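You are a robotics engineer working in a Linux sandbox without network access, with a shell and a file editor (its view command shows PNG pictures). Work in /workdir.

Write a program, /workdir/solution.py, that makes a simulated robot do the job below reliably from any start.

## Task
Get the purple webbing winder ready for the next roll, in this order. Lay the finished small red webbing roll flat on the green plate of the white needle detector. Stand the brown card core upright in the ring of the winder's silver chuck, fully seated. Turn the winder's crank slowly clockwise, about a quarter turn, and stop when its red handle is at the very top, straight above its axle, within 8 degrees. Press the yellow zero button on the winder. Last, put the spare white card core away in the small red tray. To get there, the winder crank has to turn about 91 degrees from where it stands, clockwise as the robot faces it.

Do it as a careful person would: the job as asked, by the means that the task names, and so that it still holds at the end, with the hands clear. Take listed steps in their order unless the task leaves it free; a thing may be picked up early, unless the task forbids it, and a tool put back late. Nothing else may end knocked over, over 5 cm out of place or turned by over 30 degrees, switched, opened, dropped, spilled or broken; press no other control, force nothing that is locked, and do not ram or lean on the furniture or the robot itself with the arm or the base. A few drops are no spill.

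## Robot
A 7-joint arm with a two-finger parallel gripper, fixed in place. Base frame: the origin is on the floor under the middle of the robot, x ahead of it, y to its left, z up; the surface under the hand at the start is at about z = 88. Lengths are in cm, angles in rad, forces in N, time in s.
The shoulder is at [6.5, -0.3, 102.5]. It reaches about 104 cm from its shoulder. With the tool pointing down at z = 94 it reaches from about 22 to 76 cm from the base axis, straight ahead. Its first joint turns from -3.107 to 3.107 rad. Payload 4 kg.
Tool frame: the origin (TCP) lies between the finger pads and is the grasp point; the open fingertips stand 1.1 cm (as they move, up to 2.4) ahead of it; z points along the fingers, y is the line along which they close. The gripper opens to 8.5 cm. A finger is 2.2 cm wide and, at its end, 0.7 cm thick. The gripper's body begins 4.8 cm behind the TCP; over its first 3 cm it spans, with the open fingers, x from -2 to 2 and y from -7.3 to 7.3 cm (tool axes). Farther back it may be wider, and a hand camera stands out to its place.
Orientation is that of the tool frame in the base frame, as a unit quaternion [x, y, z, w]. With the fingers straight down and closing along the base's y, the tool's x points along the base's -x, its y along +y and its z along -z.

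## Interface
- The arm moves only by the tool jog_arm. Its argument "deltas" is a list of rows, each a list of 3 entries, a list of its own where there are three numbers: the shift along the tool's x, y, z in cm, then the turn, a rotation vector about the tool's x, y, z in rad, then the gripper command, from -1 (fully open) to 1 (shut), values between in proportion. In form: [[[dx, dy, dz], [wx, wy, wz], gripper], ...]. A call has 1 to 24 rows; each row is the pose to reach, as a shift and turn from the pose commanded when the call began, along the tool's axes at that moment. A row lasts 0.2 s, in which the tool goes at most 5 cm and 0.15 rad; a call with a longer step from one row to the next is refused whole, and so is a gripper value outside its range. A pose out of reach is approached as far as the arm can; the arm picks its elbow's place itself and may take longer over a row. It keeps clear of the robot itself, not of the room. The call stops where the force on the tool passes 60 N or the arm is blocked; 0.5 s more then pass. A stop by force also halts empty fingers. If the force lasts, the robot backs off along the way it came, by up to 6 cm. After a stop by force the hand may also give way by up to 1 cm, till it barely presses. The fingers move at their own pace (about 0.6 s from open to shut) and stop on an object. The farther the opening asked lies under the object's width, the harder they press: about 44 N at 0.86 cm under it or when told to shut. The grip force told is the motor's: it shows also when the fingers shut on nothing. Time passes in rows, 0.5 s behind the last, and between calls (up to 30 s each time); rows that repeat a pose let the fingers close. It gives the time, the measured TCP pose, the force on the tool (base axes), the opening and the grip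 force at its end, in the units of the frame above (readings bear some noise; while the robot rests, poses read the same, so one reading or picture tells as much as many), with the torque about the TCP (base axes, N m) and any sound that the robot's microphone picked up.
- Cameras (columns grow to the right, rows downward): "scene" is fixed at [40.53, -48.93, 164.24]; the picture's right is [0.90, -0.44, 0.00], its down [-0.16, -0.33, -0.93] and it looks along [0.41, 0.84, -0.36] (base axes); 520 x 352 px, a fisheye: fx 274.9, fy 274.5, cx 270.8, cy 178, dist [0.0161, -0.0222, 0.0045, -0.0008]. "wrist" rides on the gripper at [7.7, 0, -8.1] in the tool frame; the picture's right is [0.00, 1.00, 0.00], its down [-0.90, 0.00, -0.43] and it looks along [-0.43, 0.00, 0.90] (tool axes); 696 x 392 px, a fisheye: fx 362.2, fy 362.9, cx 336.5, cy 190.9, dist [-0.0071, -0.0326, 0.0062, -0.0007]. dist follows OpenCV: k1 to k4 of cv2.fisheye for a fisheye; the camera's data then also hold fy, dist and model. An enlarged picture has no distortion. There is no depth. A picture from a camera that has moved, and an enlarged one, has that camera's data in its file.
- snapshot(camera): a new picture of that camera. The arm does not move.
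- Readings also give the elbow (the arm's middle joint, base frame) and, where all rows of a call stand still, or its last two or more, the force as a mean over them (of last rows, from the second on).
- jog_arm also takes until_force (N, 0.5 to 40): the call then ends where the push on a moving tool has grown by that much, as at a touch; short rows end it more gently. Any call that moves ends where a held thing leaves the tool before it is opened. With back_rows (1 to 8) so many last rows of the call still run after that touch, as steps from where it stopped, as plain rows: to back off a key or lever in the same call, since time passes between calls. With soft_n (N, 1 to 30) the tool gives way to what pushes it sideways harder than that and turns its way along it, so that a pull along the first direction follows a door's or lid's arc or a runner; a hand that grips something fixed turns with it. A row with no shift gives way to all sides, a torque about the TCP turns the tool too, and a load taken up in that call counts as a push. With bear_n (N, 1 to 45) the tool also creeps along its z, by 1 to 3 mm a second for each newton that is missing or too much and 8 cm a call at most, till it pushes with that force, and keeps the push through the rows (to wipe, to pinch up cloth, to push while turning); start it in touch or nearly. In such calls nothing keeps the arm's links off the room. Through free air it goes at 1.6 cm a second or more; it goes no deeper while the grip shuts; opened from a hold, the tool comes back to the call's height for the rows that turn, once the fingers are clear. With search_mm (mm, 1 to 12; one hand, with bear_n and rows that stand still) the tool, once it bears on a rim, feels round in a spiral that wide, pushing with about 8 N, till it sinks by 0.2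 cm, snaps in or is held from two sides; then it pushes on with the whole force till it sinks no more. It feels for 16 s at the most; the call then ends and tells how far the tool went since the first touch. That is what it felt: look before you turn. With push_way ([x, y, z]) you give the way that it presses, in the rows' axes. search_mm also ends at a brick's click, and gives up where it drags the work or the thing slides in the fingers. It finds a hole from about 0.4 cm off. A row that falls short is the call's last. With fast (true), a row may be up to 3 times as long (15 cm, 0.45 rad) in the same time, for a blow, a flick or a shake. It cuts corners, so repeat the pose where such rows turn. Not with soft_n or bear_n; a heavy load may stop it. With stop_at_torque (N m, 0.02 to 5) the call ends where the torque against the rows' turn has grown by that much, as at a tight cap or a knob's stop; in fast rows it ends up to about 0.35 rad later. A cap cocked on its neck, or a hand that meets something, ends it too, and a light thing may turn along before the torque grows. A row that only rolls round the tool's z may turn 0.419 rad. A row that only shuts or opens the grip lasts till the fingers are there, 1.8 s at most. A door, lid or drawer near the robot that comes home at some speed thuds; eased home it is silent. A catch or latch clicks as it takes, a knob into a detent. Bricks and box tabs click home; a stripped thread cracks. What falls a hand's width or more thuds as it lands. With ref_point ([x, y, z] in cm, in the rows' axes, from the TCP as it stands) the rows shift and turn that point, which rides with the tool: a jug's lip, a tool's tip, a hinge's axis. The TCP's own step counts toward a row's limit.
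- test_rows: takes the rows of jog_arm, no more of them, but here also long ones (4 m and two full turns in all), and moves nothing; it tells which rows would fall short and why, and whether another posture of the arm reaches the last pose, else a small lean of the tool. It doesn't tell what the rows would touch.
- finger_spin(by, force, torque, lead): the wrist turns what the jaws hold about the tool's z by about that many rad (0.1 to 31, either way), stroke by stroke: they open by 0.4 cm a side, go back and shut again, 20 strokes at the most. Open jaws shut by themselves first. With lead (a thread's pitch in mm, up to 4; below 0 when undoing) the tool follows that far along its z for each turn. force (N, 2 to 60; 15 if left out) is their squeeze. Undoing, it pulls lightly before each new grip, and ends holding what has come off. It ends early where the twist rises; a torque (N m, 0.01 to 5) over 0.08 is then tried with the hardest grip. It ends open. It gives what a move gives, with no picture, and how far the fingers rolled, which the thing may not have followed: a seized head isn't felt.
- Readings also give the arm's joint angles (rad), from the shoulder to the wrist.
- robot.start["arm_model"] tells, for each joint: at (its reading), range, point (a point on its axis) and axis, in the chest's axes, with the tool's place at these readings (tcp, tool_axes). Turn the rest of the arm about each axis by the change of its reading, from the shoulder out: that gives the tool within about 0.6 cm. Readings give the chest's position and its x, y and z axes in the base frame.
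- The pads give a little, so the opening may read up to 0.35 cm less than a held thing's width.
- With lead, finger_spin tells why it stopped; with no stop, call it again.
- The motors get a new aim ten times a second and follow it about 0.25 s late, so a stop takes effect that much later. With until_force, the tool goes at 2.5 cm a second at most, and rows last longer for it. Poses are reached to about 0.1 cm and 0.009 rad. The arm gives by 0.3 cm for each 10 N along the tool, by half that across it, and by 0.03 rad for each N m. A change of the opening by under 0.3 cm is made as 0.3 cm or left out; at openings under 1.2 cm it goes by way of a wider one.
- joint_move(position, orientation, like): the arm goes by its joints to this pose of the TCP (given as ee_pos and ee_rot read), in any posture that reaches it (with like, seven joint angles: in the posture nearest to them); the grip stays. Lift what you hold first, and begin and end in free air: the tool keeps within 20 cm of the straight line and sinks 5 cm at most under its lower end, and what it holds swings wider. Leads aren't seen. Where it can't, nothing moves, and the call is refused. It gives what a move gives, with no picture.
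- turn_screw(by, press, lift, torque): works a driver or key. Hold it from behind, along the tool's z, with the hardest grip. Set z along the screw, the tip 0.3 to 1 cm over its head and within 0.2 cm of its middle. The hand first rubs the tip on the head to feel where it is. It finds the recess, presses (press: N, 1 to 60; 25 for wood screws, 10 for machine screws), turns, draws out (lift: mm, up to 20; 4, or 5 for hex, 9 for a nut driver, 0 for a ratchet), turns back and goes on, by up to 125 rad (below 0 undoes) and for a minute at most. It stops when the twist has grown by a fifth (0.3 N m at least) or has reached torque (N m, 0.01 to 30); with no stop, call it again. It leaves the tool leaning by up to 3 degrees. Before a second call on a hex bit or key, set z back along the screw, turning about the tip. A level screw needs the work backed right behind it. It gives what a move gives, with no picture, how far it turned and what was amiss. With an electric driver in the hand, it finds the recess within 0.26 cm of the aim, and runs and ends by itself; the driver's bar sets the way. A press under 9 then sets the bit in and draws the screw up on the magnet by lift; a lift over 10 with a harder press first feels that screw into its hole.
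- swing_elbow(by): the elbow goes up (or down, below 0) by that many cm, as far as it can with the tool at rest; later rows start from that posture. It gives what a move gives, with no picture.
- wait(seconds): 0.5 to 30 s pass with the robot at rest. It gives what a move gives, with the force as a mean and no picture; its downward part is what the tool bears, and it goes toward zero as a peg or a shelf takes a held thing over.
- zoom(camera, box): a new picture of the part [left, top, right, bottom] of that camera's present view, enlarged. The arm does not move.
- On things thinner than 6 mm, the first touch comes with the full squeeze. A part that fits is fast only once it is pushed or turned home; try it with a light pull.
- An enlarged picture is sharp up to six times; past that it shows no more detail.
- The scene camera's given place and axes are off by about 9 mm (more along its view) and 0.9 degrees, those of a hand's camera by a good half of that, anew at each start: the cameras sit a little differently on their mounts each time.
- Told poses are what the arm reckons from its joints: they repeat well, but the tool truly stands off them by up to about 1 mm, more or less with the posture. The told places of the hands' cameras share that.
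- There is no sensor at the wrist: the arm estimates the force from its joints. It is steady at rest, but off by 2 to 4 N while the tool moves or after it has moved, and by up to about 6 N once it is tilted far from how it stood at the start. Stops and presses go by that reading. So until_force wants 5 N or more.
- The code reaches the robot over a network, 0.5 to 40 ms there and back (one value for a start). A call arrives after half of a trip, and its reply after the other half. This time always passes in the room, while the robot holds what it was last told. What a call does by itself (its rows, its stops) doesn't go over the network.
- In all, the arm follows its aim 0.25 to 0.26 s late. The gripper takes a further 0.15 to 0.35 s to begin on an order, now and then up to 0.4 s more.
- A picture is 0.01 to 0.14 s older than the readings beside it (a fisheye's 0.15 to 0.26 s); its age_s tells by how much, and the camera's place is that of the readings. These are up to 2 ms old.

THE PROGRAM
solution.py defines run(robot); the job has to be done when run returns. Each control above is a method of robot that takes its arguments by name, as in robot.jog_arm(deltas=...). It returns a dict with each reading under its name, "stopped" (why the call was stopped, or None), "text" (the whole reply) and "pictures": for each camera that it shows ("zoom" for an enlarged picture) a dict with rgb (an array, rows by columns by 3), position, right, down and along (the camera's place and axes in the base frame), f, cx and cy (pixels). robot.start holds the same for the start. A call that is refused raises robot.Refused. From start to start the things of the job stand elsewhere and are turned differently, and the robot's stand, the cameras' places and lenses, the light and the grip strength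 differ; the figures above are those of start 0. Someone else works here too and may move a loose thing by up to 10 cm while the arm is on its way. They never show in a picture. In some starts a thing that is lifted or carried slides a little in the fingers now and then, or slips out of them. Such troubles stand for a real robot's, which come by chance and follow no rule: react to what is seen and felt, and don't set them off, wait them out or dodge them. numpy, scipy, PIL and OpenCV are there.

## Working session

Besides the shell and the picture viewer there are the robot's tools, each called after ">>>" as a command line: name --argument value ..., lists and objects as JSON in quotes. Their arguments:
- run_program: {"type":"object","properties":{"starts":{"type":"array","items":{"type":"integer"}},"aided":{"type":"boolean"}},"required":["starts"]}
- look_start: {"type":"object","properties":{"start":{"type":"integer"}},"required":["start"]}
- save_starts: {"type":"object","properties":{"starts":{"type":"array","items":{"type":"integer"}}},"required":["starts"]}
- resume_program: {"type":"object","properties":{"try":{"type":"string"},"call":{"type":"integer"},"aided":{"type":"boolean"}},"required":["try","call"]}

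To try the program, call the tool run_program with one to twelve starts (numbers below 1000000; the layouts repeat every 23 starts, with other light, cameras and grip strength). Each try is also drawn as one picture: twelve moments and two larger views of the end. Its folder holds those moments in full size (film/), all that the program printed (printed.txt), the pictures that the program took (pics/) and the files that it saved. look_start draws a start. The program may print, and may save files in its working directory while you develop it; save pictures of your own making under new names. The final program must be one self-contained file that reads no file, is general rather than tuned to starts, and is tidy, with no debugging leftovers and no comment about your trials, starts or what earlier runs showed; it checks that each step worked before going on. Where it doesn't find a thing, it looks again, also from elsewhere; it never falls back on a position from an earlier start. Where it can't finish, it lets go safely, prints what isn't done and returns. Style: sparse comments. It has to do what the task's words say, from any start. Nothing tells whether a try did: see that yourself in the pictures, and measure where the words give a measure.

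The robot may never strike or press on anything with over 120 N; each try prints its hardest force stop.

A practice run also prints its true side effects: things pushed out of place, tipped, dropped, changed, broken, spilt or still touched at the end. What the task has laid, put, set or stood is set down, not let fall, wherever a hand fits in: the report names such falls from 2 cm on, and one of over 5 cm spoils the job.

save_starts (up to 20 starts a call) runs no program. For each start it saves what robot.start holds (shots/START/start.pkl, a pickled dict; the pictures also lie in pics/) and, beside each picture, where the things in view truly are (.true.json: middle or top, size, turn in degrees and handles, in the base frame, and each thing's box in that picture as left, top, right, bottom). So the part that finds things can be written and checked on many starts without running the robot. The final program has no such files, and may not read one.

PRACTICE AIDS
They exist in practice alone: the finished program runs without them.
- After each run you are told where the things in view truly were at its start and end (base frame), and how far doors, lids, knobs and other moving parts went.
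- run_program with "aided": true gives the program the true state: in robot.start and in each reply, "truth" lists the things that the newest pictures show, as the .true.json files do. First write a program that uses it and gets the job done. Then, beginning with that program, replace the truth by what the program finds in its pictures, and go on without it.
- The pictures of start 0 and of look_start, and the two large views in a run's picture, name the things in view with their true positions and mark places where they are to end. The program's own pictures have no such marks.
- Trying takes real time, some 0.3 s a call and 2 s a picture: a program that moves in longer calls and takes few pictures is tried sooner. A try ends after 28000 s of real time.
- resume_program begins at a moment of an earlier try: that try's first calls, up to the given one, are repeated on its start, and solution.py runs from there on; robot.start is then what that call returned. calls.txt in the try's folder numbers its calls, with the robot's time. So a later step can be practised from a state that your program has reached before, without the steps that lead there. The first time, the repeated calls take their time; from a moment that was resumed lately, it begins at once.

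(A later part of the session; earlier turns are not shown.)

>>> run_program --starts '[23,24,25,26,27,28,29,30]' --aided true

```text
start 23: the program ran to its end; ended at 66 s after 32 calls; force stops 0; side effects: none; picture: runs/012_start23/film.png
truly, at the start (base frame, cm): small webbing roll middle [55.8, 27.0, 101.8], turned 179.0 degrees; needle detector plate top [71.8, -18.0, 94.3], turned -90.0 degrees; card core middle [39.4, 30.4, 90.7], turned 159.0 degrees; winder chuck top [55.8, 27.0, 99.4], turned -1.0 degrees; winder crank middle [44.1, 31.0, 97.4], turned to 88.9 degrees (shut 0.0, open 360.0); webbing winder zero button middle [70.8, 27.0, 104.5], slid to -0.0 (shut 0.0, open 0.4); card core middle [38.0, 44.0, 90.7], turned -85.0 degrees; red tray middle [37.9, -23.1, 90.7], turned -12.0 degrees; winder chuck middle [55.8, 27.0, 99.5], turned to 88.9 degrees (shut 0.0, open 360.0)
truly, at the end (base frame, cm): small webbing roll middle [68.1, -17.7, 95.5], turned 151.0 degrees; needle detector plate top [71.8, -18.0, 94.3], turned -90.0 degrees; card core middle [39.4, 30.4, 90.7], turned 159.0 degrees; winder chuck top [55.8, 27.0, 99.4], turned -1.0 degrees; winder crank middle [44.1, 31.0, 97.4], turned to 88.8 degrees (shut 0.0, open 360.0); webbing winder zero button middle [70.8, 27.0, 104.5], slid to -0.0 (shut 0.0, open 0.4); card core middle [38.0, 44.0, 90.7], turned -85.0 degrees; red tray middle [37.9, -23.1, 90.7], turned -12.0 degrees; detector gain dial middle [85.6, -10.5, 101.5], turned to 0.0 degrees (shut 0.0, open 140.0); needle detector power switch middle [85.7, -2.0, 101.5], turned to 0.0 degrees (shut 0.0, open 90.0); detector test card middle [36.8, -45.2, 88.4], turned -90.0 degrees
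truly, parts that move: winder crank turns from 0 (shut) to 360 (open) degrees: 88.9 at the start, 88.8 to 88.9 on the way, 88.8 at the end; webbing winder zero button slides from 0 (shut) to 4 (open) mm: -0 at the start, -0 to -0 on the way, -0 at the end; winder chuck turns from 0 (shut) to 360 (open) degrees: 88.9 at the start, 88.8 to 88.9 on the way, 88.8 at the end; counting scale sample button slides from 0 (shut) to 4 (open) mm: -0 at the start, -0 to -0 on the way, -0 at the end; detector gain dial turns from 0 (shut) to 140 (open) degrees: 0 at the start, 0 to 0 on the way, 0 at the end; needle detector power switch turns from 0 (shut) to 90 (open) degrees: 0 at the start, 0 to 0 on the way, 0 at the end; sample size dial turns from 0 (shut) to 140 (open) degrees: 0 at the start, 0 to 0 on the way, 0 at the end; supply platter turns from 0 (shut) to 360 (open) degrees: -0 at the start, -0 to -0 on the way, -0 at the end
FAILED the red roll slipped out of the fingers

start 24: the program ran to its end; ended at 211 s after 104 calls; force stops 0; side effects: none; picture: runs/012_start24/film.png
truly, at the start (base frame, cm): small webbing roll middle [60.8, 22.0, 101.8], turned 179.0 degrees; needle detector plate top [76.8, -23.0, 94.3], turned -90.0 degrees; card core middle [33.2, 39.5, 90.7], turned -131.0 degrees; winder chuck top [60.8, 22.0, 99.4], turned -1.0 degrees; winder crank middle [49.1, 26.0, 97.4], turned to 88.9 degrees (shut 0.0, open 360.0); webbing winder zero button middle [75.8, 22.0, 104.5], slid to -0.0 (shut 0.0, open 0.4); card core middle [54.4, 40.8, 90.7], turned -68.0 degrees; red tray middle [43.8, -22.5, 90.7], turned -113.0 degrees
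truly, at the end (base frame, cm): small webbing roll middle [70.8, -22.9, 95.5], turned -180.0 degrees; needle detector plate top [76.8, -23.0, 94.3], turned -90.0 degrees; card core middle [60.9, 22.1, 102.1], turned -87.0 degrees; winder chuck top [60.8, 22.0, 99.4], turned 89.0 degrees; winder crank middle [49.1, 22.0, 101.5], turned to 179.3 degrees (shut 0.0, open 360.0); webbing winder zero button middle [75.8, 22.0, 104.5], slid to -0.0 (shut 0.0, open 0.4); card core middle [44.0, -22.4, 91.1], turned -140.0 degrees; red tray middle [43.8, -22.5, 90.7], turned -113.0 degrees; detector test card middle [45.7, -44.0, 88.4], turned -90.0 degrees
truly, parts that move: winder crank turns from 0 (shut) to 360 (open) degrees: 88.9 at the start, 87.1 to 179.3 on the way, 179.3 at the end; webbing winder zero button slides from 0 (shut) to 4 (open) mm: -0 at the start, -0 to 3.6 on the way, -0 at the end; winder chuck turns from 0 (shut) to 360 (open) degrees: 88.9 at the start, 87.1 to 179.3 on the way, 179.3 at the end; counting scale sample button slides from 0 (shut) to 4 (open) mm: -0 at the start, -0 to -0 on the way, -0 at the end; sample size dial turns from 0 (shut) to 140 (open) degrees: 0 at the start, 0 to 0 on the way, 0 at the end; detector gain dial turns from 0 (shut) to 140 (open) degrees: 0 at the start, 0 to 0 on the way, 0 at the end; needle detector power switch turns from 0 (shut) to 90 (open) degrees: 0 at the start, 0 to 0 on the way, 0 at the end; supply platter turns from 0 (shut) to 360 (open) degrees: -0 at the start, -71.8 to -0 on the way, -71.8 at the end
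roll 0.03
core 0.00
[ 61.11  21.99 102.  ] [-0.02  0.    1.  ] -3.0
crank 1.6 2.6 89.0
button True [ 0.03 -0.   -0.41] [0.3, -2.2, 1.4]
tray 0.04

start 25: the program ran to its end; ended at 212 s after 104 calls; force stops 0; side effects: none; picture: runs/012_start25/film.png
truly, at the start (base frame, cm): small webbing roll middle [55.8, 32.0, 101.8], turned 179.0 degrees; needle detector plate top [71.8, -13.0, 94.3], turned -90.0 degrees; card core middle [47.6, 53.9, 90.7], turned 170.0 degrees; winder chuck top [55.8, 32.0, 99.4], turned -1.0 degrees; winder crank middle [44.1, 36.0, 97.4], turned to 88.9 degrees (shut 0.0, open 360.0); webbing winder zero button middle [70.8, 32.0, 104.5], slid to -0.0 (shut 0.0, open 0.4); card core middle [28.5, 48.0, 90.7], turned -151.0 degrees; red tray middle [35.3, 6.0, 90.7], turned -60.0 degrees; winder chuck middle [55.8, 32.0, 99.5], turned to 88.9 degrees (shut 0.0, open 360.0)
truly, at the end (base frame, cm): small webbing roll middle [69.6, -12.8, 95.5], turned 135.0 degrees; needle detector plate top [71.8, -13.0, 94.3], turned -90.0 degrees; card core middle [55.9, 32.0, 102.1], turned -99.0 degrees; winder chuck top [55.8, 32.0, 99.4], turned 90.0 degrees; winder crank middle [44.1, 32.0, 101.5], turned to 179.7 degrees (shut 0.0, open 360.0); webbing winder zero button middle [70.8, 32.0, 104.5], slid to -0.0 (shut 0.0, open 0.4); card core middle [35.2, 5.9, 91.1], turned 147.0 degrees; red tray middle [35.3, 6.0, 90.7], turned -60.0 degrees; winder chuck middle [55.8, 32.0, 99.5], turned to 179.7 degrees (shut 0.0, open 360.0)
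truly, parts that move: winder crank turns from 0 (shut) to 360 (open) degrees: 88.9 at the start, 88.8 to 179.7 on the way, 179.7 at the end; webbing winder zero button slides from 0 (shut) to 4 (open) mm: -0 at the start, -0 to 4 on the way, -0 at the end; winder chuck turns from 0 (shut) to 360 (open) degrees: 88.9 at the start, 88.8 to 179.7 on the way, 179.7 at the end; counting scale sample button slides from 0 (shut) to 4 (open) mm: -0 at the start, -0 to -0 on the way, -0 at the end; detector gain dial turns from 0 (shut) to 140 (open) degrees: 0 at the start, 0 to 0 on the way, 0 at the end; needle detector power switch turns from 0 (shut) to 90 (open) degrees: 0 at the start, 0 to 0 on the way, 0 at the end; sample size dial turns from 0 (shut) to 140 (open) degrees: 0 at the start, 0 to 0 on the way, 0 at the end; supply platter turns from 0 (shut) to 360 (open) degrees: -0 at the start, -70.7 to -0 on the way, -70.7 at the end
roll 0.05
core -0.14
[ 55.74  31.98 102.14] [-0.01 -0.    1.  ] -1.0
crank 1.6 2.5 88.9
button True [ 0.03  0.05 -0.49] [-1.3, -0.6, 4.7]
tray 0.10

start 26: the program ran to its end; ended at 213 s after 106 calls; force stops 0; side effects: none; picture: runs/012_start26/film.png
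truly, at the start (base frame, cm): small webbing roll middle [50.8, 27.0, 101.8], turned 179.0 degrees; needle detector plate top [66.8, -18.0, 94.3], turned -90.0 degrees; card core middle [28.4, 52.7, 90.7], turned 38.0 degrees; winder chuck top [50.8, 27.0, 99.4], turned -1.0 degrees; winder crank middle [39.1, 31.0, 97.4], turned to 88.9 degrees (shut 0.0, open 360.0); webbing winder zero button middle [65.8, 27.0, 104.5], slid to -0.0 (shut 0.0, open 0.4); card core middle [30.9, 32.2, 90.7], turned 166.0 degrees; red tray middle [38.4, -6.2, 90.7], turned -131.0 degrees; winder chuck middle [50.8, 27.0, 99.5], turned to 88.9 degrees (shut 0.0, open 360.0)
truly, at the end (base frame, cm): small webbing roll middle [64.6, -17.9, 95.5], turned 136.0 degrees; needle detector plate top [66.8, -18.0, 94.3], turned -90.0 degrees; card core middle [51.0, 27.1, 102.1], turned 85.0 degrees; winder chuck top [50.8, 27.0, 99.4], turned 91.0 degrees; winder crank middle [39.1, 26.9, 101.5], turned to 180.5 degrees (shut 0.0, open 360.0); card core middle [38.4, -6.0, 91.1], turned 74.0 degrees; red tray middle [38.4, -6.2, 90.7], turned -131.0 degrees; winder chuck middle [50.8, 27.0, 99.5], turned to 180.5 degrees (shut 0.0, open 360.0); detector test card middle [41.8, -39.0, 88.4], turned -90.0 degrees
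truly, parts that move: winder crank turns from 0 (shut) to 360 (open) degrees: 88.9 at the start, 88.6 to 180.5 on the way, 180.5 at the end; webbing winder zero button slides from 0 (shut) to 4 (open) mm: -0 at the start, -0 to 3.6 on the way, -0 at the end; winder chuck turns from 0 (shut) to 360 (open) degrees: 88.9 at the start, 88.6 to 180.5 on the way, 180.5 at the end; counting scale sample button slides from 0 (shut) to 4 (open) mm: -0 at the start, -0 to -0 on the way, -0 at the end; detector gain dial turns from 0 (shut) to 140 (open) degrees: 0 at the start, 0 to 0 on the way, 0 at the end; needle detector power switch turns from 0 (shut) to 90 (open) degrees: 0 at the start, 0 to 0 on the way, 0 at the end; sample size dial turns from 0 (shut) to 140 (open) degrees: 0 at the start, 0 to 0 on the way, 0 at the end; supply platter turns from 0 (shut) to 360 (open) degrees: -0 at the start, -71.4 to -0 on the way, -71.4 at the end
roll 0.39
core -0.07
[ 50.84  26.78 102.11] [ 0.03 -0.01  1.  ] -2.3
crank 1.4 2.5 89.7
button True [ 0.03  0.08 -0.36] [0.5, -0.5, 5.2]
tray 0.03

start 27: the program ran to its end; ended at 98 s after 53 calls; force stops 0; side effects: none; picture: runs/012_start27/film.png
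truly, at the start (base frame, cm): small webbing roll middle [50.8, 27.0, 101.8], turned 179.0 degrees; needle detector plate top [66.8, -18.0, 94.3], turned -90.0 degrees; card core middle [34.9, 46.8, 90.7], turned 138.0 degrees; winder chuck top [50.8, 27.0, 99.4], turned -1.0 degrees; winder crank middle [39.1, 31.0, 97.4], turned to 88.9 degrees (shut 0.0, open 360.0); webbing winder zero button middle [65.8, 27.0, 104.5], slid to -0.0 (shut 0.0, open 0.4); card core middle [58.0, 42.8, 90.7], turned 51.0 degrees; red tray middle [32.6, -1.3, 90.7], turned -124.0 degrees; winder chuck middle [50.8, 27.0, 99.5], turned to 88.9 degrees (shut 0.0, open 360.0)
truly, at the end (base frame, cm): card core middle [37.5, 41.7, 90.7], turned 112.0 degrees; winder chuck top [50.8, 27.0, 99.4], turned -1.0 degrees; winder crank middle [39.1, 31.0, 97.4], turned to 88.8 degrees (shut 0.0, open 360.0); webbing winder zero button middle [65.8, 27.0, 104.5], slid to -0.0 (shut 0.0, open 0.4); card core middle [58.0, 42.8, 90.7], turned 51.0 degrees; red tray middle [32.6, -1.3, 90.7], turned -124.0 degrees; winder chuck middle [50.8, 27.0, 99.5], turned to 88.8 degrees (shut 0.0, open 360.0); counting scale sample button middle [53.8, 52.5, 92.9], slid to -0.0 (shut 0.0, open 0.4); sample size dial middle [54.0, 61.0, 93.6], turned to 0.0 degrees (shut 0.0, open 140.0); strap slider middle [36.4, 61.2, 88.8], turned -93.0 degrees; strap slider middle [31.8, 61.2, 88.8], turned -97.0 degrees; strap slider middle [27.2, 61.2, 88.8], turned -92.0 degrees; strap slider middle [36.4, 67.0, 88.8], turned -85.0 degrees; strap slider middle [31.8, 67.0, 88.8], turned -94.0 degrees; parts bin middle [31.8, 67.0, 89.7], turned -90.0 degrees; counting scale power switch middle [53.8, 68.5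, 93.6], turned to 0.0 degrees (shut 0.0, open 90.0)
truly, parts that move: winder crank turns from 0 (shut) to 360 (open) degrees: 88.9 at the start, 88.8 to 88.9 on the way, 88.8 at the end; webbing winder zero button slides from 0 (shut) to 4 (open) mm: -0 at the start, -0 to -0 on the way, -0 at the end; winder chuck turns from 0 (shut) to 360 (open) degrees: 88.9 at the start, 88.8 to 88.9 on the way, 88.8 at the end; counting scale sample button slides from 0 (shut) to 4 (open) mm: -0 at the start, -0 to -0 on the way, -0 at the end; detector gain dial turns from 0 (shut) to 140 (open) degrees: 0 at the start, 0 to 0 on the way, 0 at the end; needle detector power switch turns from 0 (shut) to 90 (open) degrees: 0 at the start, 0 to 0 on the way, 0 at the end; sample size dial turns from 0 (shut) to 140 (open) degrees: 0 at the start, 0 to 0 on the way, 0 at the end; supply platter turns from 0 (shut) to 360 (open) degrees: -0 at the start, -0 to -0 on the way, -0 at the end
roll 0.39
FAILED the brown core slipped out of the fingers

start 28: the program ran to its end; ended at 212 s after 105 calls; force stops 0; side effects: none; picture: runs/012_start28/film.png
truly, at the start (base frame, cm): small webbing roll middle [55.8, 22.0, 101.8], turned 179.0 degrees; needle detector plate top [71.8, -23.0, 94.3], turned -90.0 degrees; card core middle [37.6, 43.3, 90.7], turned -35.0 degrees; winder chuck top [55.8, 22.0, 99.4], turned -1.0 degrees; winder crank middle [44.1, 26.0, 97.4], turned to 88.9 degrees (shut 0.0, open 360.0); webbing winder zero button middle [70.8, 22.0, 104.5], slid to -0.0 (shut 0.0, open 0.4); card core middle [40.3, 30.1, 90.7], turned -95.0 degrees; red tray middle [47.0, -11.3, 90.7], turned -177.0 degrees; winder chuck middle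 [55.8, 22.0, 99.5], turned to 88.9 degrees (shut 0.0, open 360.0)
truly, at the end (base frame, cm): small webbing roll middle [69.9, -23.1, 95.5], turned 165.0 degrees; needle detector plate top [71.8, -23.0, 94.3], turned -90.0 degrees; card core middle [55.8, 22.0, 102.1], turned 24.0 degrees; winder chuck top [55.8, 22.0, 99.4], turned 90.0 degrees; winder crank middle [44.1, 22.0, 101.5], turned to 179.9 degrees (shut 0.0, open 360.0); webbing winder zero button middle [70.8, 22.0, 104.5], slid to -0.0 (shut 0.0, open 0.4); card core middle [47.2, -11.3, 91.1], turned 162.0 degrees; red tray middle [47.0, -11.3, 90.7], turned -177.0 degrees; winder chuck middle [55.8, 22.0, 99.5], turned to 179.9 degrees (shut 0.0, open 360.0); detector test card middle [36.8, -48.2, 88.4], turned -90.0 degrees; needle detector power switch middle [85.7, -7.0, 101.5], turned to 0.0 degrees (shut 0.0, open 90.0); detector gain dial middle [85.7, -15.5, 101.5], turned to 0.0 degrees (shut 0.0, open 140.0)
truly, parts that move: winder crank turns from 0 (shut) to 360 (open) degrees: 88.9 at the start, 88.5 to 179.9 on the way, 179.9 at the end; webbing winder zero button slides from 0 (shut) to 4 (open) mm: -0 at the start, -0 to 4 on the way, -0 at the end; winder chuck turns from 0 (shut) to 360 (open) degrees: 88.9 at the start, 88.5 to 179.9 on the way, 179.9 at the end; counting scale sample button slides from 0 (shut) to 4 (open) mm: -0 at the start, -0 to -0 on the way, -0 at the end; sample size dial turns from 0 (shut) to 140 (open) degrees: 0 at the start, 0 to 0 on the way, 0 at the end; detector gain dial turns from 0 (shut) to 140 (open) degrees: 0 at the start, 0 to 0 on the way, 0 at the end; needle detector power switch turns from 0 (shut) to 90 (open) degrees: 0 at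 the start, 0 to 0 on the way, 0 at the end; supply platter turns from 0 (shut) to 360 (open) degrees: -0 at the start, -70.3 to -0 on the way, -70.3 at the end
roll -0.02
core -0.03
[ 55.85  22.1  101.95] [-0.01  0.    1.  ] -4.1
crank 0.7 2.5 89.2
button True [-0.04 -0.   -0.71] [3.0, -2.6, 2.0]
tray 0.14

start 29: the program ran to its end; ended at 58 s after 32 calls; force stops 0; side effects: none; picture: runs/012_start29/film.png
truly, at the start (base frame, cm): small webbing roll middle [60.8, 27.0, 101.8], turned 179.0 degrees; needle detector plate top [76.8, -18.0, 94.3], turned -90.0 degrees; card core middle [43.0, 48.3, 90.7], turned -27.0 degrees; winder chuck top [60.8, 27.0, 99.4], turned -1.0 degrees; winder crank middle [49.1, 31.0, 97.4], turned to 88.9 degrees (shut 0.0, open 360.0); webbing winder zero button middle [75.8, 27.0, 104.5], slid to -0.0 (shut 0.0, open 0.4); card core middle [54.7, 49.4, 90.7], turned 30.0 degrees; red tray middle [36.7, -18.6, 90.7], turned -161.0 degrees
truly, at the end (base frame, cm): small webbing roll middle [66.8, 9.0, 89.5], turned -177.0 degrees; needle detector plate top [76.8, -18.0, 94.3], turned -90.0 degrees; card core middle [43.0, 48.3, 90.7], turned -27.0 degrees; winder chuck top [60.8, 27.0, 99.4], turned -1.0 degrees; winder crank middle [49.1, 31.0, 97.4], turned to 88.8 degrees (shut 0.0, open 360.0); webbing winder zero button middle [75.8, 27.0, 104.5], slid to -0.0 (shut 0.0, open 0.4); card core middle [54.7, 49.4, 90.7], turned 30.0 degrees; red tray middle [36.7, -18.6, 90.7], turned -161.0 degrees; winder chuck middle [60.8, 27.0, 99.5], turned to 88.8 degrees (shut 0.0, open 360.0); needle detector power switch middle [90.7, -2.0, 101.5], turned to 0.0 degrees (shut 0.0, open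 90.0); detector gain dial middle [90.6, -10.5, 101.5], turned to 0.0 degrees (shut 0.0, open 140.0); needle detector plug middle [98.5, 11.0, 99.5], turned -90.0 degrees; needle detector cord middle [95.5, 8.7, 90.3]
truly, parts that move: winder crank turns from 0 (shut) to 360 (open) degrees: 88.9 at the start, 88.8 to 88.9 on the way, 88.8 at the end; webbing winder zero button slides from 0 (shut) to 4 (open) mm: -0 at the start, -0 to -0 on the way, -0 at the end; winder chuck turns from 0 (shut) to 360 (open) degrees: 88.9 at the start, 88.8 to 88.9 on the way, 88.8 at the end; counting scale sample button slides from 0 (shut) to 4 (open) mm: -0 at the start, -0 to -0 on the way, -0 at the end; sample size dial turns from 0 (shut) to 140 (open) degrees: 0 at the start, 0 to 0 on the way, 0 at the end; detector gain dial turns from 0 (shut) to 140 (open) degrees: 0 at the start, 0 to 0 on the way, 0 at the end; needle detector power switch turns from 0 (shut) to 90 (open) degrees: 0 at the start, 0 to 0 on the way, 0 at the end; supply platter turns from 0 (shut) to 360 (open) degrees: -0 at the start, -0 to -0 on the way, -0 at the end
FAILED the red roll slipped out of the fingers

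start 30: the program ran to its end; ended at 214 s after 106 calls; force stops 0; side effects: none; picture: runs/012_start30/film.png
truly, at the start (base frame, cm): small webbing roll middle [50.8, 27.0, 101.8], turned 179.0 degrees; needle detector plate top [66.8, -18.0, 94.3], turned -90.0 degrees; card core middle [35.8, 23.4, 90.7], turned 30.0 degrees; winder chuck top [50.8, 27.0, 99.4], turned -1.0 degrees; winder crank middle [39.1, 31.0, 97.4], turned to 88.9 degrees (shut 0.0, open 360.0); webbing winder zero button middle [65.8, 27.0, 104.5], slid to -0.0 (shut 0.0, open 0.4); card core middle [25.2, 52.5, 90.7], turned -107.0 degrees; red tray middle [33.7, -10.3, 90.7], turned -109.0 degrees; winder chuck middle [50.8, 27.0, 99.5], turned to 88.9 degrees (shut 0.0, open 360.0)
truly, at the end (base frame, cm): small webbing roll middle [64.6, -17.9, 95.5], turned 133.0 degrees; needle detector plate top [66.8, -18.0, 94.3], turned -90.0 degrees; card core middle [50.8, 26.9, 102.1], turned 106.0 degrees; winder chuck top [50.8, 27.0, 99.4], turned 91.0 degrees; winder crank middle [39.1, 26.9, 101.5], turned to 180.6 degrees (shut 0.0, open 360.0); webbing winder zero button middle [65.8, 27.0, 104.5], slid to -0.0 (shut 0.0, open 0.4); card core middle [33.5, -10.4, 91.1], turned 164.0 degrees; red tray middle [33.7, -10.3, 90.7], turned -109.0 degrees; detector test card middle [31.8, -44.0, 88.4], turned -90.0 degrees; winder chuck middle [50.8, 27.0, 99.5], turned to 180.6 degrees (shut 0.0, open 360.0)
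truly, parts that move: winder crank turns from 0 (shut) to 360 (open) degrees: 88.9 at the start, 87.2 to 180.8 on the way, 180.6 at the end; webbing winder zero button slides from 0 (shut) to 4 (open) mm: -0 at the start, -0 to 4 on the way, -0 at the end; winder chuck turns from 0 (shut) to 360 (open) degrees: 88.9 at the start, 87.2 to 180.8 on the way, 180.6 at the end; counting scale sample button slides from 0 (shut) to 4 (open) mm: -0 at the start, -0 to -0 on the way, -0 at the end; detector gain dial turns from 0 (shut) to 140 (open) degrees: 0 at the start, 0 to 0 on the way, 0 at the end; needle detector power switch turns from 0 (shut) to 90 (open) degrees: 0 at the start, 0 to 0 on the way, 0 at the end; sample size dial turns from 0 (shut) to 140 (open) degrees: 0 at the start, 0 to 0 on the way, 0 at the end; supply platter turns from 0 (shut) to 360 (open) degrees: -0 at the start, -72.2 to -0 on the way, -72.2 at the end
roll 0.03
core -0.01
[ 50.81  26.92 101.98] [-0.02  0.    1.  ] -2.8
crank 1.4 2.5 91.1
button True [-0.02  0.03 -0.53] [1.2, -0.5, 7.2]
tray -0.01
```

```bash
cd /workdir && cat src/10_base.py src/20_view.py
```

```text
"""Ready the webbing winder: roll off, fresh core on, crank up, counter zeroed, spare core away.

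Lengths are in cm and angles in degrees. Things are found with the hand camera; the sizes below
describe the things themselves, with heights counted from the bench top.
"""
from collections import namedtuple

import cv2
import numpy as np
from scipy.ndimage import map_coordinates
from scipy.optimize import least_squares
from scipy.spatial.transform import Rotation as Rot

UP = np.array([0.0, 0.0, 1.0])
BENCH = 88.0

Tube = namedtuple("Tube", "outer inner height")
CORE = Tube(2.58, 1.9, 5.5)
ROLL = Tube(5.4, 1.9, 2.5)
RED, BROWN, WHITE = "red roll", "brown core", "white core"
TUBES = {RED: ROLL, BROWN: CORE, WHITE: CORE}
TRAY_SIZE = np.array([15.0, 10.0, 5.5])
TRAY_WALL = 0.35
PLATE_TOP, PANEL_HEIGHT = 6.3, 14.0
CLUTTER_TOP = 7.0

# The winder's own frame lies on the bench under the chuck, with x toward the zero button.
PLATTER_RADIUS, PLATTER_TOP = 5.87, 11.4
RING_INNER, RING_OUTER, RING_TOP = 3.1, 3.8, 12.6
BUTTON_X, BUTTON_RADIUS, BUTTON_TOP = 15.0, 1.14, 16.9
AXLE_HEIGHT, CRANK_LENGTH, HANDLE_RADIUS, HANDLE_X = 9.5, 6.0, 1.3, (-17.5, -9.7)
WINDER_BOXES = [
    ((-10.0, -11.3, 0), (47.0, 11.3, 2.0)),
    ((-7.6, -6.6, 0), (7.6, 6.6, 11.0)),
    ((10.0, -4.8, 0), (18.5, 4.8, 16.2)),
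    ((3.8, -7.0, 11.0), (20.0, -4.2, 15.8)),
    ((20.0, -10.5, 0), (46.0, 10.5, 18.0)),
]

CAMERA_PLACE = np.array([7.7, 0.0, -8.1])
CAMERA_GAZE = np.array([-0.43, 0.0, 0.903])
PAD_EDGES = [((1.0, 4.45, 0.87), (1.0, 4.8, 0.87)), ((0.6, 4.245, 1.08), (-0.6, 4.245, 1.08)),
             ((-1.045, 4.245, 0.4), (-1.045, 4.245, -2.0)), ((1.1, 4.84, 0.7), (1.1, 4.84, 0.3))]
FULLY_OPEN = 8.5
HOVER = 6.7
RIM_POINTS = 72


class Failed(Exception):
    """The job cannot go on."""


class Mishap(Failed):
    """A step went wrong, but may be tried again."""


class NoWay(Mishap):
    """A move would not be clear or within reach."""


Lie = namedtuple("Lie", "centre axis")


class Rim(namedtuple("Rim", "centre radius axis dark_inside shows", defaults=(UP, False, True))):
    def points(self, wider=0.0):
        return circle(self.centre, self.radius + wider, self.axis, RIM_POINTS)


class Fit(namedtuple("Fit", "x seen met")):
    def good(self, least_seen, least_met):
        return self.seen >= least_seen and self.met >= least_met * self.seen


class Pose(namedtuple("Pose", "pos axes")):
    def shifted(self, by):
        return Pose(self.pos + by, self.axes)

    def carry(self, points):
        return self.pos + points @ self.axes.T


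def turn(axis, degrees):
    c, s = np.cos(np.radians(degrees)), np.sin(np.radians(degrees))
    return np.roll([[1, 0, 0], [0, c, -s], [0, s, c]], "xyz".index(axis), (0, 1))


def hand(yaw, tilt, lean=0.0):
    """Tool axes: fingers down, the camera's side toward yaw, the tips tilted that way."""
    return turn("z", yaw) @ turn("y", -tilt) @ turn("x", lean) * [1, -1, -1]


def wrap(degrees):
    return (degrees + 180) % 360 - 180


def heading(degrees):
    a = np.radians(degrees)
    return np.stack([np.cos(a), np.sin(a), np.zeros_like(a)], -1)


def direction(vector):
    return np.degrees(np.arctan2(vector[1], vector[0]))


def at_height(point, z):
    return np.array([point[0], point[1], z], float)


def apart(a, b):
    return float(np.hypot(a[0] - b[0], a[1] - b[1]))


def unit(vector):
    return vector / np.linalg.norm(vector)


def slant(axis):
    return np.degrees(np.arccos(min(abs(axis[2]), 1.0)))


def upright_to(axis):
    """The least rotation that takes the vertical to the axis."""
    x, y, z = axis
    k = 1 / max(1 + z, 1e-9)
    return np.array([[1 - k * x * x, -k * x * y, x], [-k * x * y, 1 - k * y * y, y], [-x, -y, z]])


def circle(centre, radius, axis=UP, n=48):
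    return centre + radius * heading(np.arange(n) * 360 / n) @ upright_to(axis).T


def cylinder(centre, radius, height, axis=UP, n=32):
    return np.vstack([circle(centre + s * axis * height / 2, radius, axis, n) for s in (-1, 1)])


def box_corners(foot, yaw, size):
    corners = np.array([[x, y, z] for x in (-0.5, 0.5) for y in (-0.5, 0.5) for z in (0, 1)])
    return foot + (corners * size) @ turn("z", yaw).T


def tip_reach(opening):
    """How far the fingertips stand ahead of the TCP."""
    return np.sqrt(5.75 ** 2 - (opening / 2 - 0.57) ** 2) - 3.3


def finger_parts(opening):
    """The links of both fingers in the tool frame, each as (ball centres, ball radius)."""
    y, z = opening / 2, tip_reach(opening)
    swing = np.arctan2(z + 3.3, y - 0.57) - np.arctan2(4.4, 3.7) - 0.13
    knuckle = (3.06 + 3.18 * np.cos(swing), -8.35 + 3.18 * np.sin(swing))
    inner, outer = (y + 0.75, z - 4.45), (y + 2.55, z - 5.1)
    bars = [((y + 0.38, z - 0.38), (y + 0.38, z - 3.5), 0.38, 1.1),
            ((y + 0.6, z - 1.5), (y + 0.7, z - 3.8), 0.55, 1.1),
            (inner, outer, 0.6, 1.4), (outer, knuckle, 0.65, 1.4), (inner, (1.3, -7.75), 0.6, 1.95)]
    parts = []
    for side in (-1, 1):
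        for a, b, radius, half in bars:
            n = int(apart(a, b) / 0.9) + 2
            parts.append((np.array([[x, side * p[0], p[1]] for p in np.linspace(a, b, n)
                                    for x in (radius - half, 0, half - radius)]), radius))
    return parts


def hand_balls(opening):
    """Fingers, gripper body, camera and wrist as rows of x, y, z, radius in the tool frame."""
    body = [[0, 0, -10.2, 3.9], [0, 0, -13, 4.2], [0, 0, -17, 4.5], [0, 0, -22, 4.5], [0, 0, -27, 4.7],
            [0, 0, -31, 5.5], [-4.6, 0, -7.6, 2.2], [-4.6, 0, -9.2, 2.2], [8.3, 0, -9.2, 2.1],
            [5.5, 0, -11, 1.3], [6, 2.5, -15.5, 2.6], [6, -2.5, -15.5, 2.6]]
    return np.vstack([np.c_[p, np.full(len(p), r)] for p, r in finger_parts(opening)] + [body])


def tube_balls(tube, lie):
    ends = cylinder(lie.centre, tube.outer - 0.3, tube.height - 0.6, lie.axis, int(7 * tube.outer))
    return np.c_[ends, np.full(len(ends), 0.3)]


def grow(mask, radius):
    """Dilate a mask by so many pixels, or erode it if the radius is negative."""
    disc = cv2.getStructuringElement(cv2.MORPH_ELLIPSE, (2 * abs(radius) + 1,) * 2)
    return (cv2.dilate if radius > 0 else cv2.erode)(mask.astype(np.uint8), disc) > 0


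def colour_mask(rgb, name):
    hsv = cv2.cvtColor(cv2.GaussianBlur(rgb, (0, 0), 0.7).astype(np.float32) / 255, cv2.COLOR_RGB2HSV)
    hue, sat, val = np.moveaxis(hsv, -1, 0)
    centre, width, least_sat, least_val = {"red": (0, 13, 0.45, 0.1), "yellow": (47, 11, 0.55, 0.4),
                                           "green": (158, 30, 0.3, 0.15), "purple": (260, 50, 0.1, 0.12),
                                           "brown": (28, 13, 0.27, 0.05)}[name]
    return (abs(wrap(hue - centre)) < width) & (sat > least_sat) & (val > least_val)


def blobs(mask, least):
    """The mask's connected parts of at least so many pixels, largest first."""
    _, labels, stats, _ = cv2.connectedComponentsWithStats(mask.astype(np.uint8))
    areas = stats[1:, cv2.CC_STAT_AREA]
    return [labels == i + 1 for i in np.argsort(-areas) if areas[i] >= least]


class View:
    """A picture of the hand camera; mount corrects the camera's told place (shift, turn; tool axes)."""

    def __init__(self, picture, tool, opening, mount):
        self.picture, self.tool, self.opening = picture, tool, opening
        self.rgb = np.ascontiguousarray(picture["rgb"], np.uint8)
        self.smooth = cv2.GaussianBlur(self.rgb.astype(np.float32), (0, 0), 0.7)
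        self.focal = np.array([picture["f"], picture.get("fy", picture["f"])], float)
        self.middle = np.array([picture["cx"], picture["cy"]], float)
        self.angles = np.linspace(0, 1.35, 700)
        if picture.get("model") == "fisheye":
            self.radii = self.angles * np.polyval([*picture["dist"][::-1], 1], self.angles ** 2)
        else:
            self.radii = np.tan(self.angles)
        self.remount(mount)

    def placed(self, mount):
        told = np.array([self.picture[k] for k in ("right", "down", "along")], float).T
        return (np.array(self.picture["position"], float) + self.tool.axes @ mount[:3],
                Rot.from_rotvec(self.tool.axes @ mount[3:]).as_matrix() @ told)

    def remount(self, mount):
        self.pos, self.axes = self.placed(mount)
        self.clear = ~grow(grow(self.rgb.max(-1) < 6, -4), 8)
        self.clear[:2] = self.clear[-2:] = self.clear[:, :2] = self.clear[:, -2:] = False
        for points, radius in finger_parts(self.opening):
            self.hide(self.tool.carry(points), radius + (0.2 if mount.any() else 0.9))

    def hide(self, points, margin):
        self.clear &= ~self.cover(points, margin)

    def cover(self, points, margin=0.0):
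        """The pixels that the convex body with these corners takes up."""
        hull = cv2.convexHull(np.round(self.project(points)).astype(np.int32))
        mask = cv2.fillConvexPoly(np.zeros(self.rgb.shape[:2], np.uint8), hull, 1)
        if margin:
            cv2.polylines(mask, [hull], True, 1, int(2 * margin / self.pixel_size(points.mean(0))) + 1)
        return mask > 0

    def pixel_size(self, point):
        return np.linalg.norm(point - self.pos) / self.focal[0]

    def project(self, points, mount=None):
        pos, axes = (self.pos, self.axes) if mount is None else self.placed(mount)
        v = (np.asarray(points, float) - pos) @ axes
        r = np.maximum(np.hypot(v[..., 0], v[..., 1]), 1e-9)
        bent = np.interp(np.arctan2(r, v[..., 2]), self.angles, self.radii)
        return self.middle + self.focal * v[..., :2] * (bent / r)[..., None]

    def straighten(self, points):
        """Like project, for a lens without distortion."""
        v = (points - self.pos) @ self.axes
        return self.focal[0] * v[:, :2] / np.maximum(v[:, 2:], 0.1)

    def on_level(self, pixels, z, mount=None):
        """Where the pixels' rays meet the height z."""
        pos, axes = (self.pos, self.axes) if mount is None else self.placed(mount)
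        m = (np.asarray(pixels, float) - self.middle) / self.focal
        r = np.maximum(np.linalg.norm(m, axis=-1), 1e-9)
        t = np.interp(r, self.radii, self.angles)
        rays = np.concatenate([m * (np.sin(t) / r)[..., None], np.cos(t)[..., None]], -1) @ axes.T
        return pos + rays * ((z - pos[2]) / np.minimum(rays[..., 2], -1e-3))[..., None]

    def read(self, pixels, image=None):
        """Colours (or values of image) at a 2-d array of pixels, and which of them are in clear view."""
        uv = np.asarray(pixels, np.float32)
        values = cv2.remap(self.smooth if image is None else image, uv, None, cv2.INTER_LINEAR)
        return values, cv2.remap(self.clear.astype(np.uint8), uv, None, cv2.INTER_NEAREST) > 0

    def flatten(self, grid, image=None):
        return self.read(self.project(grid), image)

    def sees(self, points):
        return self.flatten(np.atleast_2d(points)[None])[1][0]


def level_grid(centre, half, step):
    offsets = np.arange(-half, half + step / 2, step)
    x, y = np.meshgrid(offsets, offsets, indexing="ij")
    return np.asarray(centre, float) + np.stack([x, y, np.zeros_like(x)], -1)


def grain_matches(a, b, grid):
    """Pixels of two views that show the same spots of the bench's grain."""
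    patch, search = 14, 22
    flats = []
    for view in (a, b):
        rgb, seen = view.flatten(grid)
        grey = np.log(rgb.mean(-1) + 10)
        wood = grow(grow(colour_mask(rgb.astype(np.uint8), "brown"), 8), -8)
        flats.append((cv2.GaussianBlur(grey, (0, 0), 1) - cv2.GaussianBlur(grey, (0, 0), 8), seen & wood))
    usable = grow(flats[0][1] & flats[1][1], -patch)
    edge = patch + search + 1
    usable[:edge] = usable[-edge:] = usable[:, :edge] = usable[:, -edge:] = False
    spots = cv2.goodFeaturesToTrack(flats[0][0], 150, 0.01, 10, mask=usable.astype(np.uint8), blockSize=15)
    here, there = [], []
    for j, i in np.zeros((0, 2), int) if spots is None else spots[:, 0].astype(int):
        likeness = cv2.matchTemplate(flats[1][0][i - edge:i + edge + 1, j - edge:j + edge + 1],
                                     flats[0][0][i - patch:i + patch + 1, j - patch:j + patch + 1],
                                     cv2.TM_CCOEFF_NORMED)
        u, v = np.unravel_index(likeness.argmax(), likeness.shape)
        if likeness[u, v] > 0.75 and 0 < min(u, v) and max(u, v) < len(likeness) - 1:
            shift = [k - search - 1 + (c[0] - c[2]) / min(2 * (c[0] + c[2] - 2 * c[1]), -1e-9)
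                     for k, c in ((u, likeness[u - 1:u + 2, v]), (v, likeness[u, v - 1:v + 2]))]
            here.append(grid[i, j])
            there.append(grid[i, j] + np.array([*shift, 0]) * (grid[1, 0, 0] - grid[0, 0, 0]))
    return a.project(np.reshape(here, (-1, 3))), b.project(np.reshape(there, (-1, 3)))


def finger_outline(views):
    """Each pixel's signed distance from the open fingers: they alone are without colour in every view."""
    chroma = np.max([np.ptp(view.smooth, axis=-1) for view in views], 0)
    fingers = (chroma < 0.5 * np.median(chroma)).astype(np.uint8)
    out, inside = (cv2.distanceTransform(mask, cv2.DIST_L2, 5) for mask in (1 - fingers, fingers))
    return cv2.GaussianBlur(out - inside, (0, 0), 0.8)


def calibrate(views, centre):
    """The camera's mount error that fits the fingers' outline and makes the views agree on the grain.

    Also returns whether it does so well.
    """
    mount, grid = np.zeros(6), level_grid(at_height(centre, BENCH), 42, 0.16)
    outline, pad = finger_outline(views), np.vstack([np.linspace(a, b, 6) for a, b in PAD_EDGES])
    pads = views[0].tool.carry(np.vstack([pad, pad * [1, -1, 1]]))

    def pad_gaps(x):
        return map_coordinates(outline, views[0].project(pads, x)[:, ::-1].T, order=1, mode="nearest")

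    def grain_gaps(x):
        return np.vstack([a.on_level(p, BENCH, x) - b.on_level(q, BENCH, x) for a, b, p, q in pairs])[:, :2]

    for stages in (((0, 0.4), (0.05, 0.4)), ((0.15, 0.4), (0.15, 0.1))):
        pairs = [(a, b, *grain_matches(a, b, grid)) for i, a in enumerate(views) for b in views[:i]]
        for weight, scale in stages:
            mount = least_squares(lambda x: np.r_[grain_gaps(x).ravel(), weight * pad_gaps(x), 0.1 * x[:3], 5 * x[3:]],
                                  mount, loss="cauchy", f_scale=scale, x_scale=[1, 1, 1, 0.02, 0.02, 0.02]).x
        for view in views:
            view.remount(mount)
    agreeing = (np.linalg.norm(grain_gaps(mount), axis=1) < 0.3).sum()
    return mount, agreeing > 40 and np.median(abs(pad_gaps(mount))) < 2


def hull_distance(corners, points):
    """Signed distance of 2-d points from the convex hull of the corners."""
    hull = corners[cv2.convexHull(corners.astype(np.float32), returnPoints=False).ravel()]
    edges = np.roll(hull, -1, 0) - hull
    normals = edges[:, ::-1] * [1, -1] / np.maximum(np.linalg.norm(edges, axis=1, keepdims=True), 1e-9)
    return (points @ normals.T - (hull * normals).sum(1)).max(1)


def fit_outline(shown, body, guesses):
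    """Fit the convex body(x) to coloured patches, given as (view, patch) pairs.

    Returns x and the shares of the body's outline that are in view and that run along a patch's border.
    """
    borders = []
    for view, patch in shown:
        contours = cv2.findContours(patch.astype(np.uint8), cv2.RETR_EXTERNAL, cv2.CHAIN_APPROX_NONE)[0]
        pixels = np.vstack([c[:, 0] for c in contours] + [np.zeros((0, 2), int)])
        pixels = pixels[grow(view.clear, -1)[pixels[:, 1], pixels[:, 0]]]
        if len(pixels) < 15:
            return Fit(np.array(guesses[0], float), 0.0, 0.0)
        borders.append((view, view.straighten(view.on_level(pixels, view.pos[2] - 10))))

    def misses(x):
        corners = body(x)
        return np.concatenate([hull_distance(view.straighten(corners), border[::2]) + 0.5 for view, border in borders])

    fits = []
    for x in guesses:
        for scale in (6, 1.5):
            fit = least_squares(misses, x, loss="cauchy", f_scale=scale, x_scale="jac", max_nfev=25)
            x = fit.x
        fits.append(fit)
    x = min(fits, key=lambda fit: fit.cost).x
    corners, shares = body(x), []
    for view, border in borders:
        ring = corners[cv2.convexHull(view.straighten(corners).astype(np.float32), returnPoints=False).ravel()]
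        outline = np.vstack([np.linspace(a, b, int(np.linalg.norm(b - a) / 0.3) + 1, endpoint=False)
                             for a, b in zip(ring, np.roll(ring, -1, 0))])
        seen = view.sees(outline)
        gaps = np.linalg.norm(view.straighten(outline)[:, None] - border, axis=-1).min(1)
        shares.append([seen.mean(), (seen & (gaps < max(2.5, 0.3 / view.pixel_size(corners.mean(0))))).mean()])
    return Fit(x, *np.mean(shares, 0))


def rim_edges(view, rim, reach):
    """Along a circle: the strongest edge within reach of it, its normal, and where there is one."""
    steps = np.linspace(-reach, reach, 33)
    pixels = view.project(np.stack([rim.points(s) for s in steps], 1))
    rgb, seen = view.read(pixels)
    seen = seen.all(1) & rim.shows
    slope = np.gradient(np.log(rgb + 25), axis=1)
    slope = slope.mean(-1) if rim.dark_inside else np.linalg.norm(slope, axis=-1) / np.sqrt(3)
    slope = cv2.GaussianBlur(slope, (5, 3), 0) * (1 - 0.4 * (steps / reach) ** 2)
    best, rows = slope.argmax(1), np.arange(len(pixels))
    stride = pixels[:, 17] - pixels[:, 16]
    length = np.maximum(np.linalg.norm(stride, axis=1), 1e-9)
    found = seen & (best > 0) & (best < 32) & (slope[rows, best] > 0.008 * length)
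    return pixels[rows, best], stride / length[:, None], found, seen.mean()


def fit_rims(views, rims, x, reaches=(0.55, 0.3)):
    """Fit the circles rims(x, eye) to the edges in the views; returns like fit_outline."""
    x = np.array(x, float)
    for reach in reaches:
        edges = [[rim_edges(view, rim, reach) for rim in rims(x, view.pos)] for view in views]

        def misses(x):
            return np.concatenate([
                ((view.project(rim.points()) - edge) * normal).sum(1)[found]
                * min(1.0, view.pixel_size(rim.centre) / 0.08)
                for view, row in zip(views, edges) for rim, (edge, normal, found, _) in zip(rims(x, view.pos), row)])

        if len(misses(x)) < 20:
            return Fit(x, 0.0, 0.0)
        x = least_squares(misses, x, loss="cauchy", f_scale=2 * reach, x_scale="jac", max_nfev=20).x
    seen = [rim[3] for row in edges for rim in row]
    return Fit(x, np.mean(seen), (abs(misses(x)) < 1.0).sum() / (RIM_POINTS * len(seen)))


def ring_scores(view, grid, axis):
    """For each point of a grid: by how much nearly all of a core's end face there outshines its hole."""
    bright = np.log(view.smooth.mean(-1) + 15)
    u, v = circle(np.zeros(3), 1.0, axis, 4)[:2]
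    middle, along_u, along_v = [p.astype(np.float32) for p in (
        view.project(grid), *((view.project(grid + w) - view.project(grid - w)) / 2 for w in (u, v)))]
    rises = []
    for c, s, _ in heading(np.arange(0, 360, 18)):
        (hole, a), (face, b) = [view.read(middle + float(r * c) * along_u + float(r * s) * along_v, bright)
                                for r in (CORE.inner - 0.4, (CORE.inner + CORE.outer) / 2)]
        rises.append(np.where(a & b, face - hole, 9))
    rises = np.sort(rises, 0)
    count = (rises < 9).sum(0)
    sight = view.pos - grid
    facing = sight @ axis > 0.35 * np.linalg.norm(sight, axis=-1)
    return np.where(facing & (count >= 11), np.take_along_axis(rises, count[None] // 4, 0)[0], -9)


def peaks(scores, least, most):
    tops = np.argwhere((scores >= cv2.dilate(scores, np.ones((11, 11)))) & (scores > least))
    return sorted(map(tuple, tops), key=lambda p: -scores[p])[:most]
```

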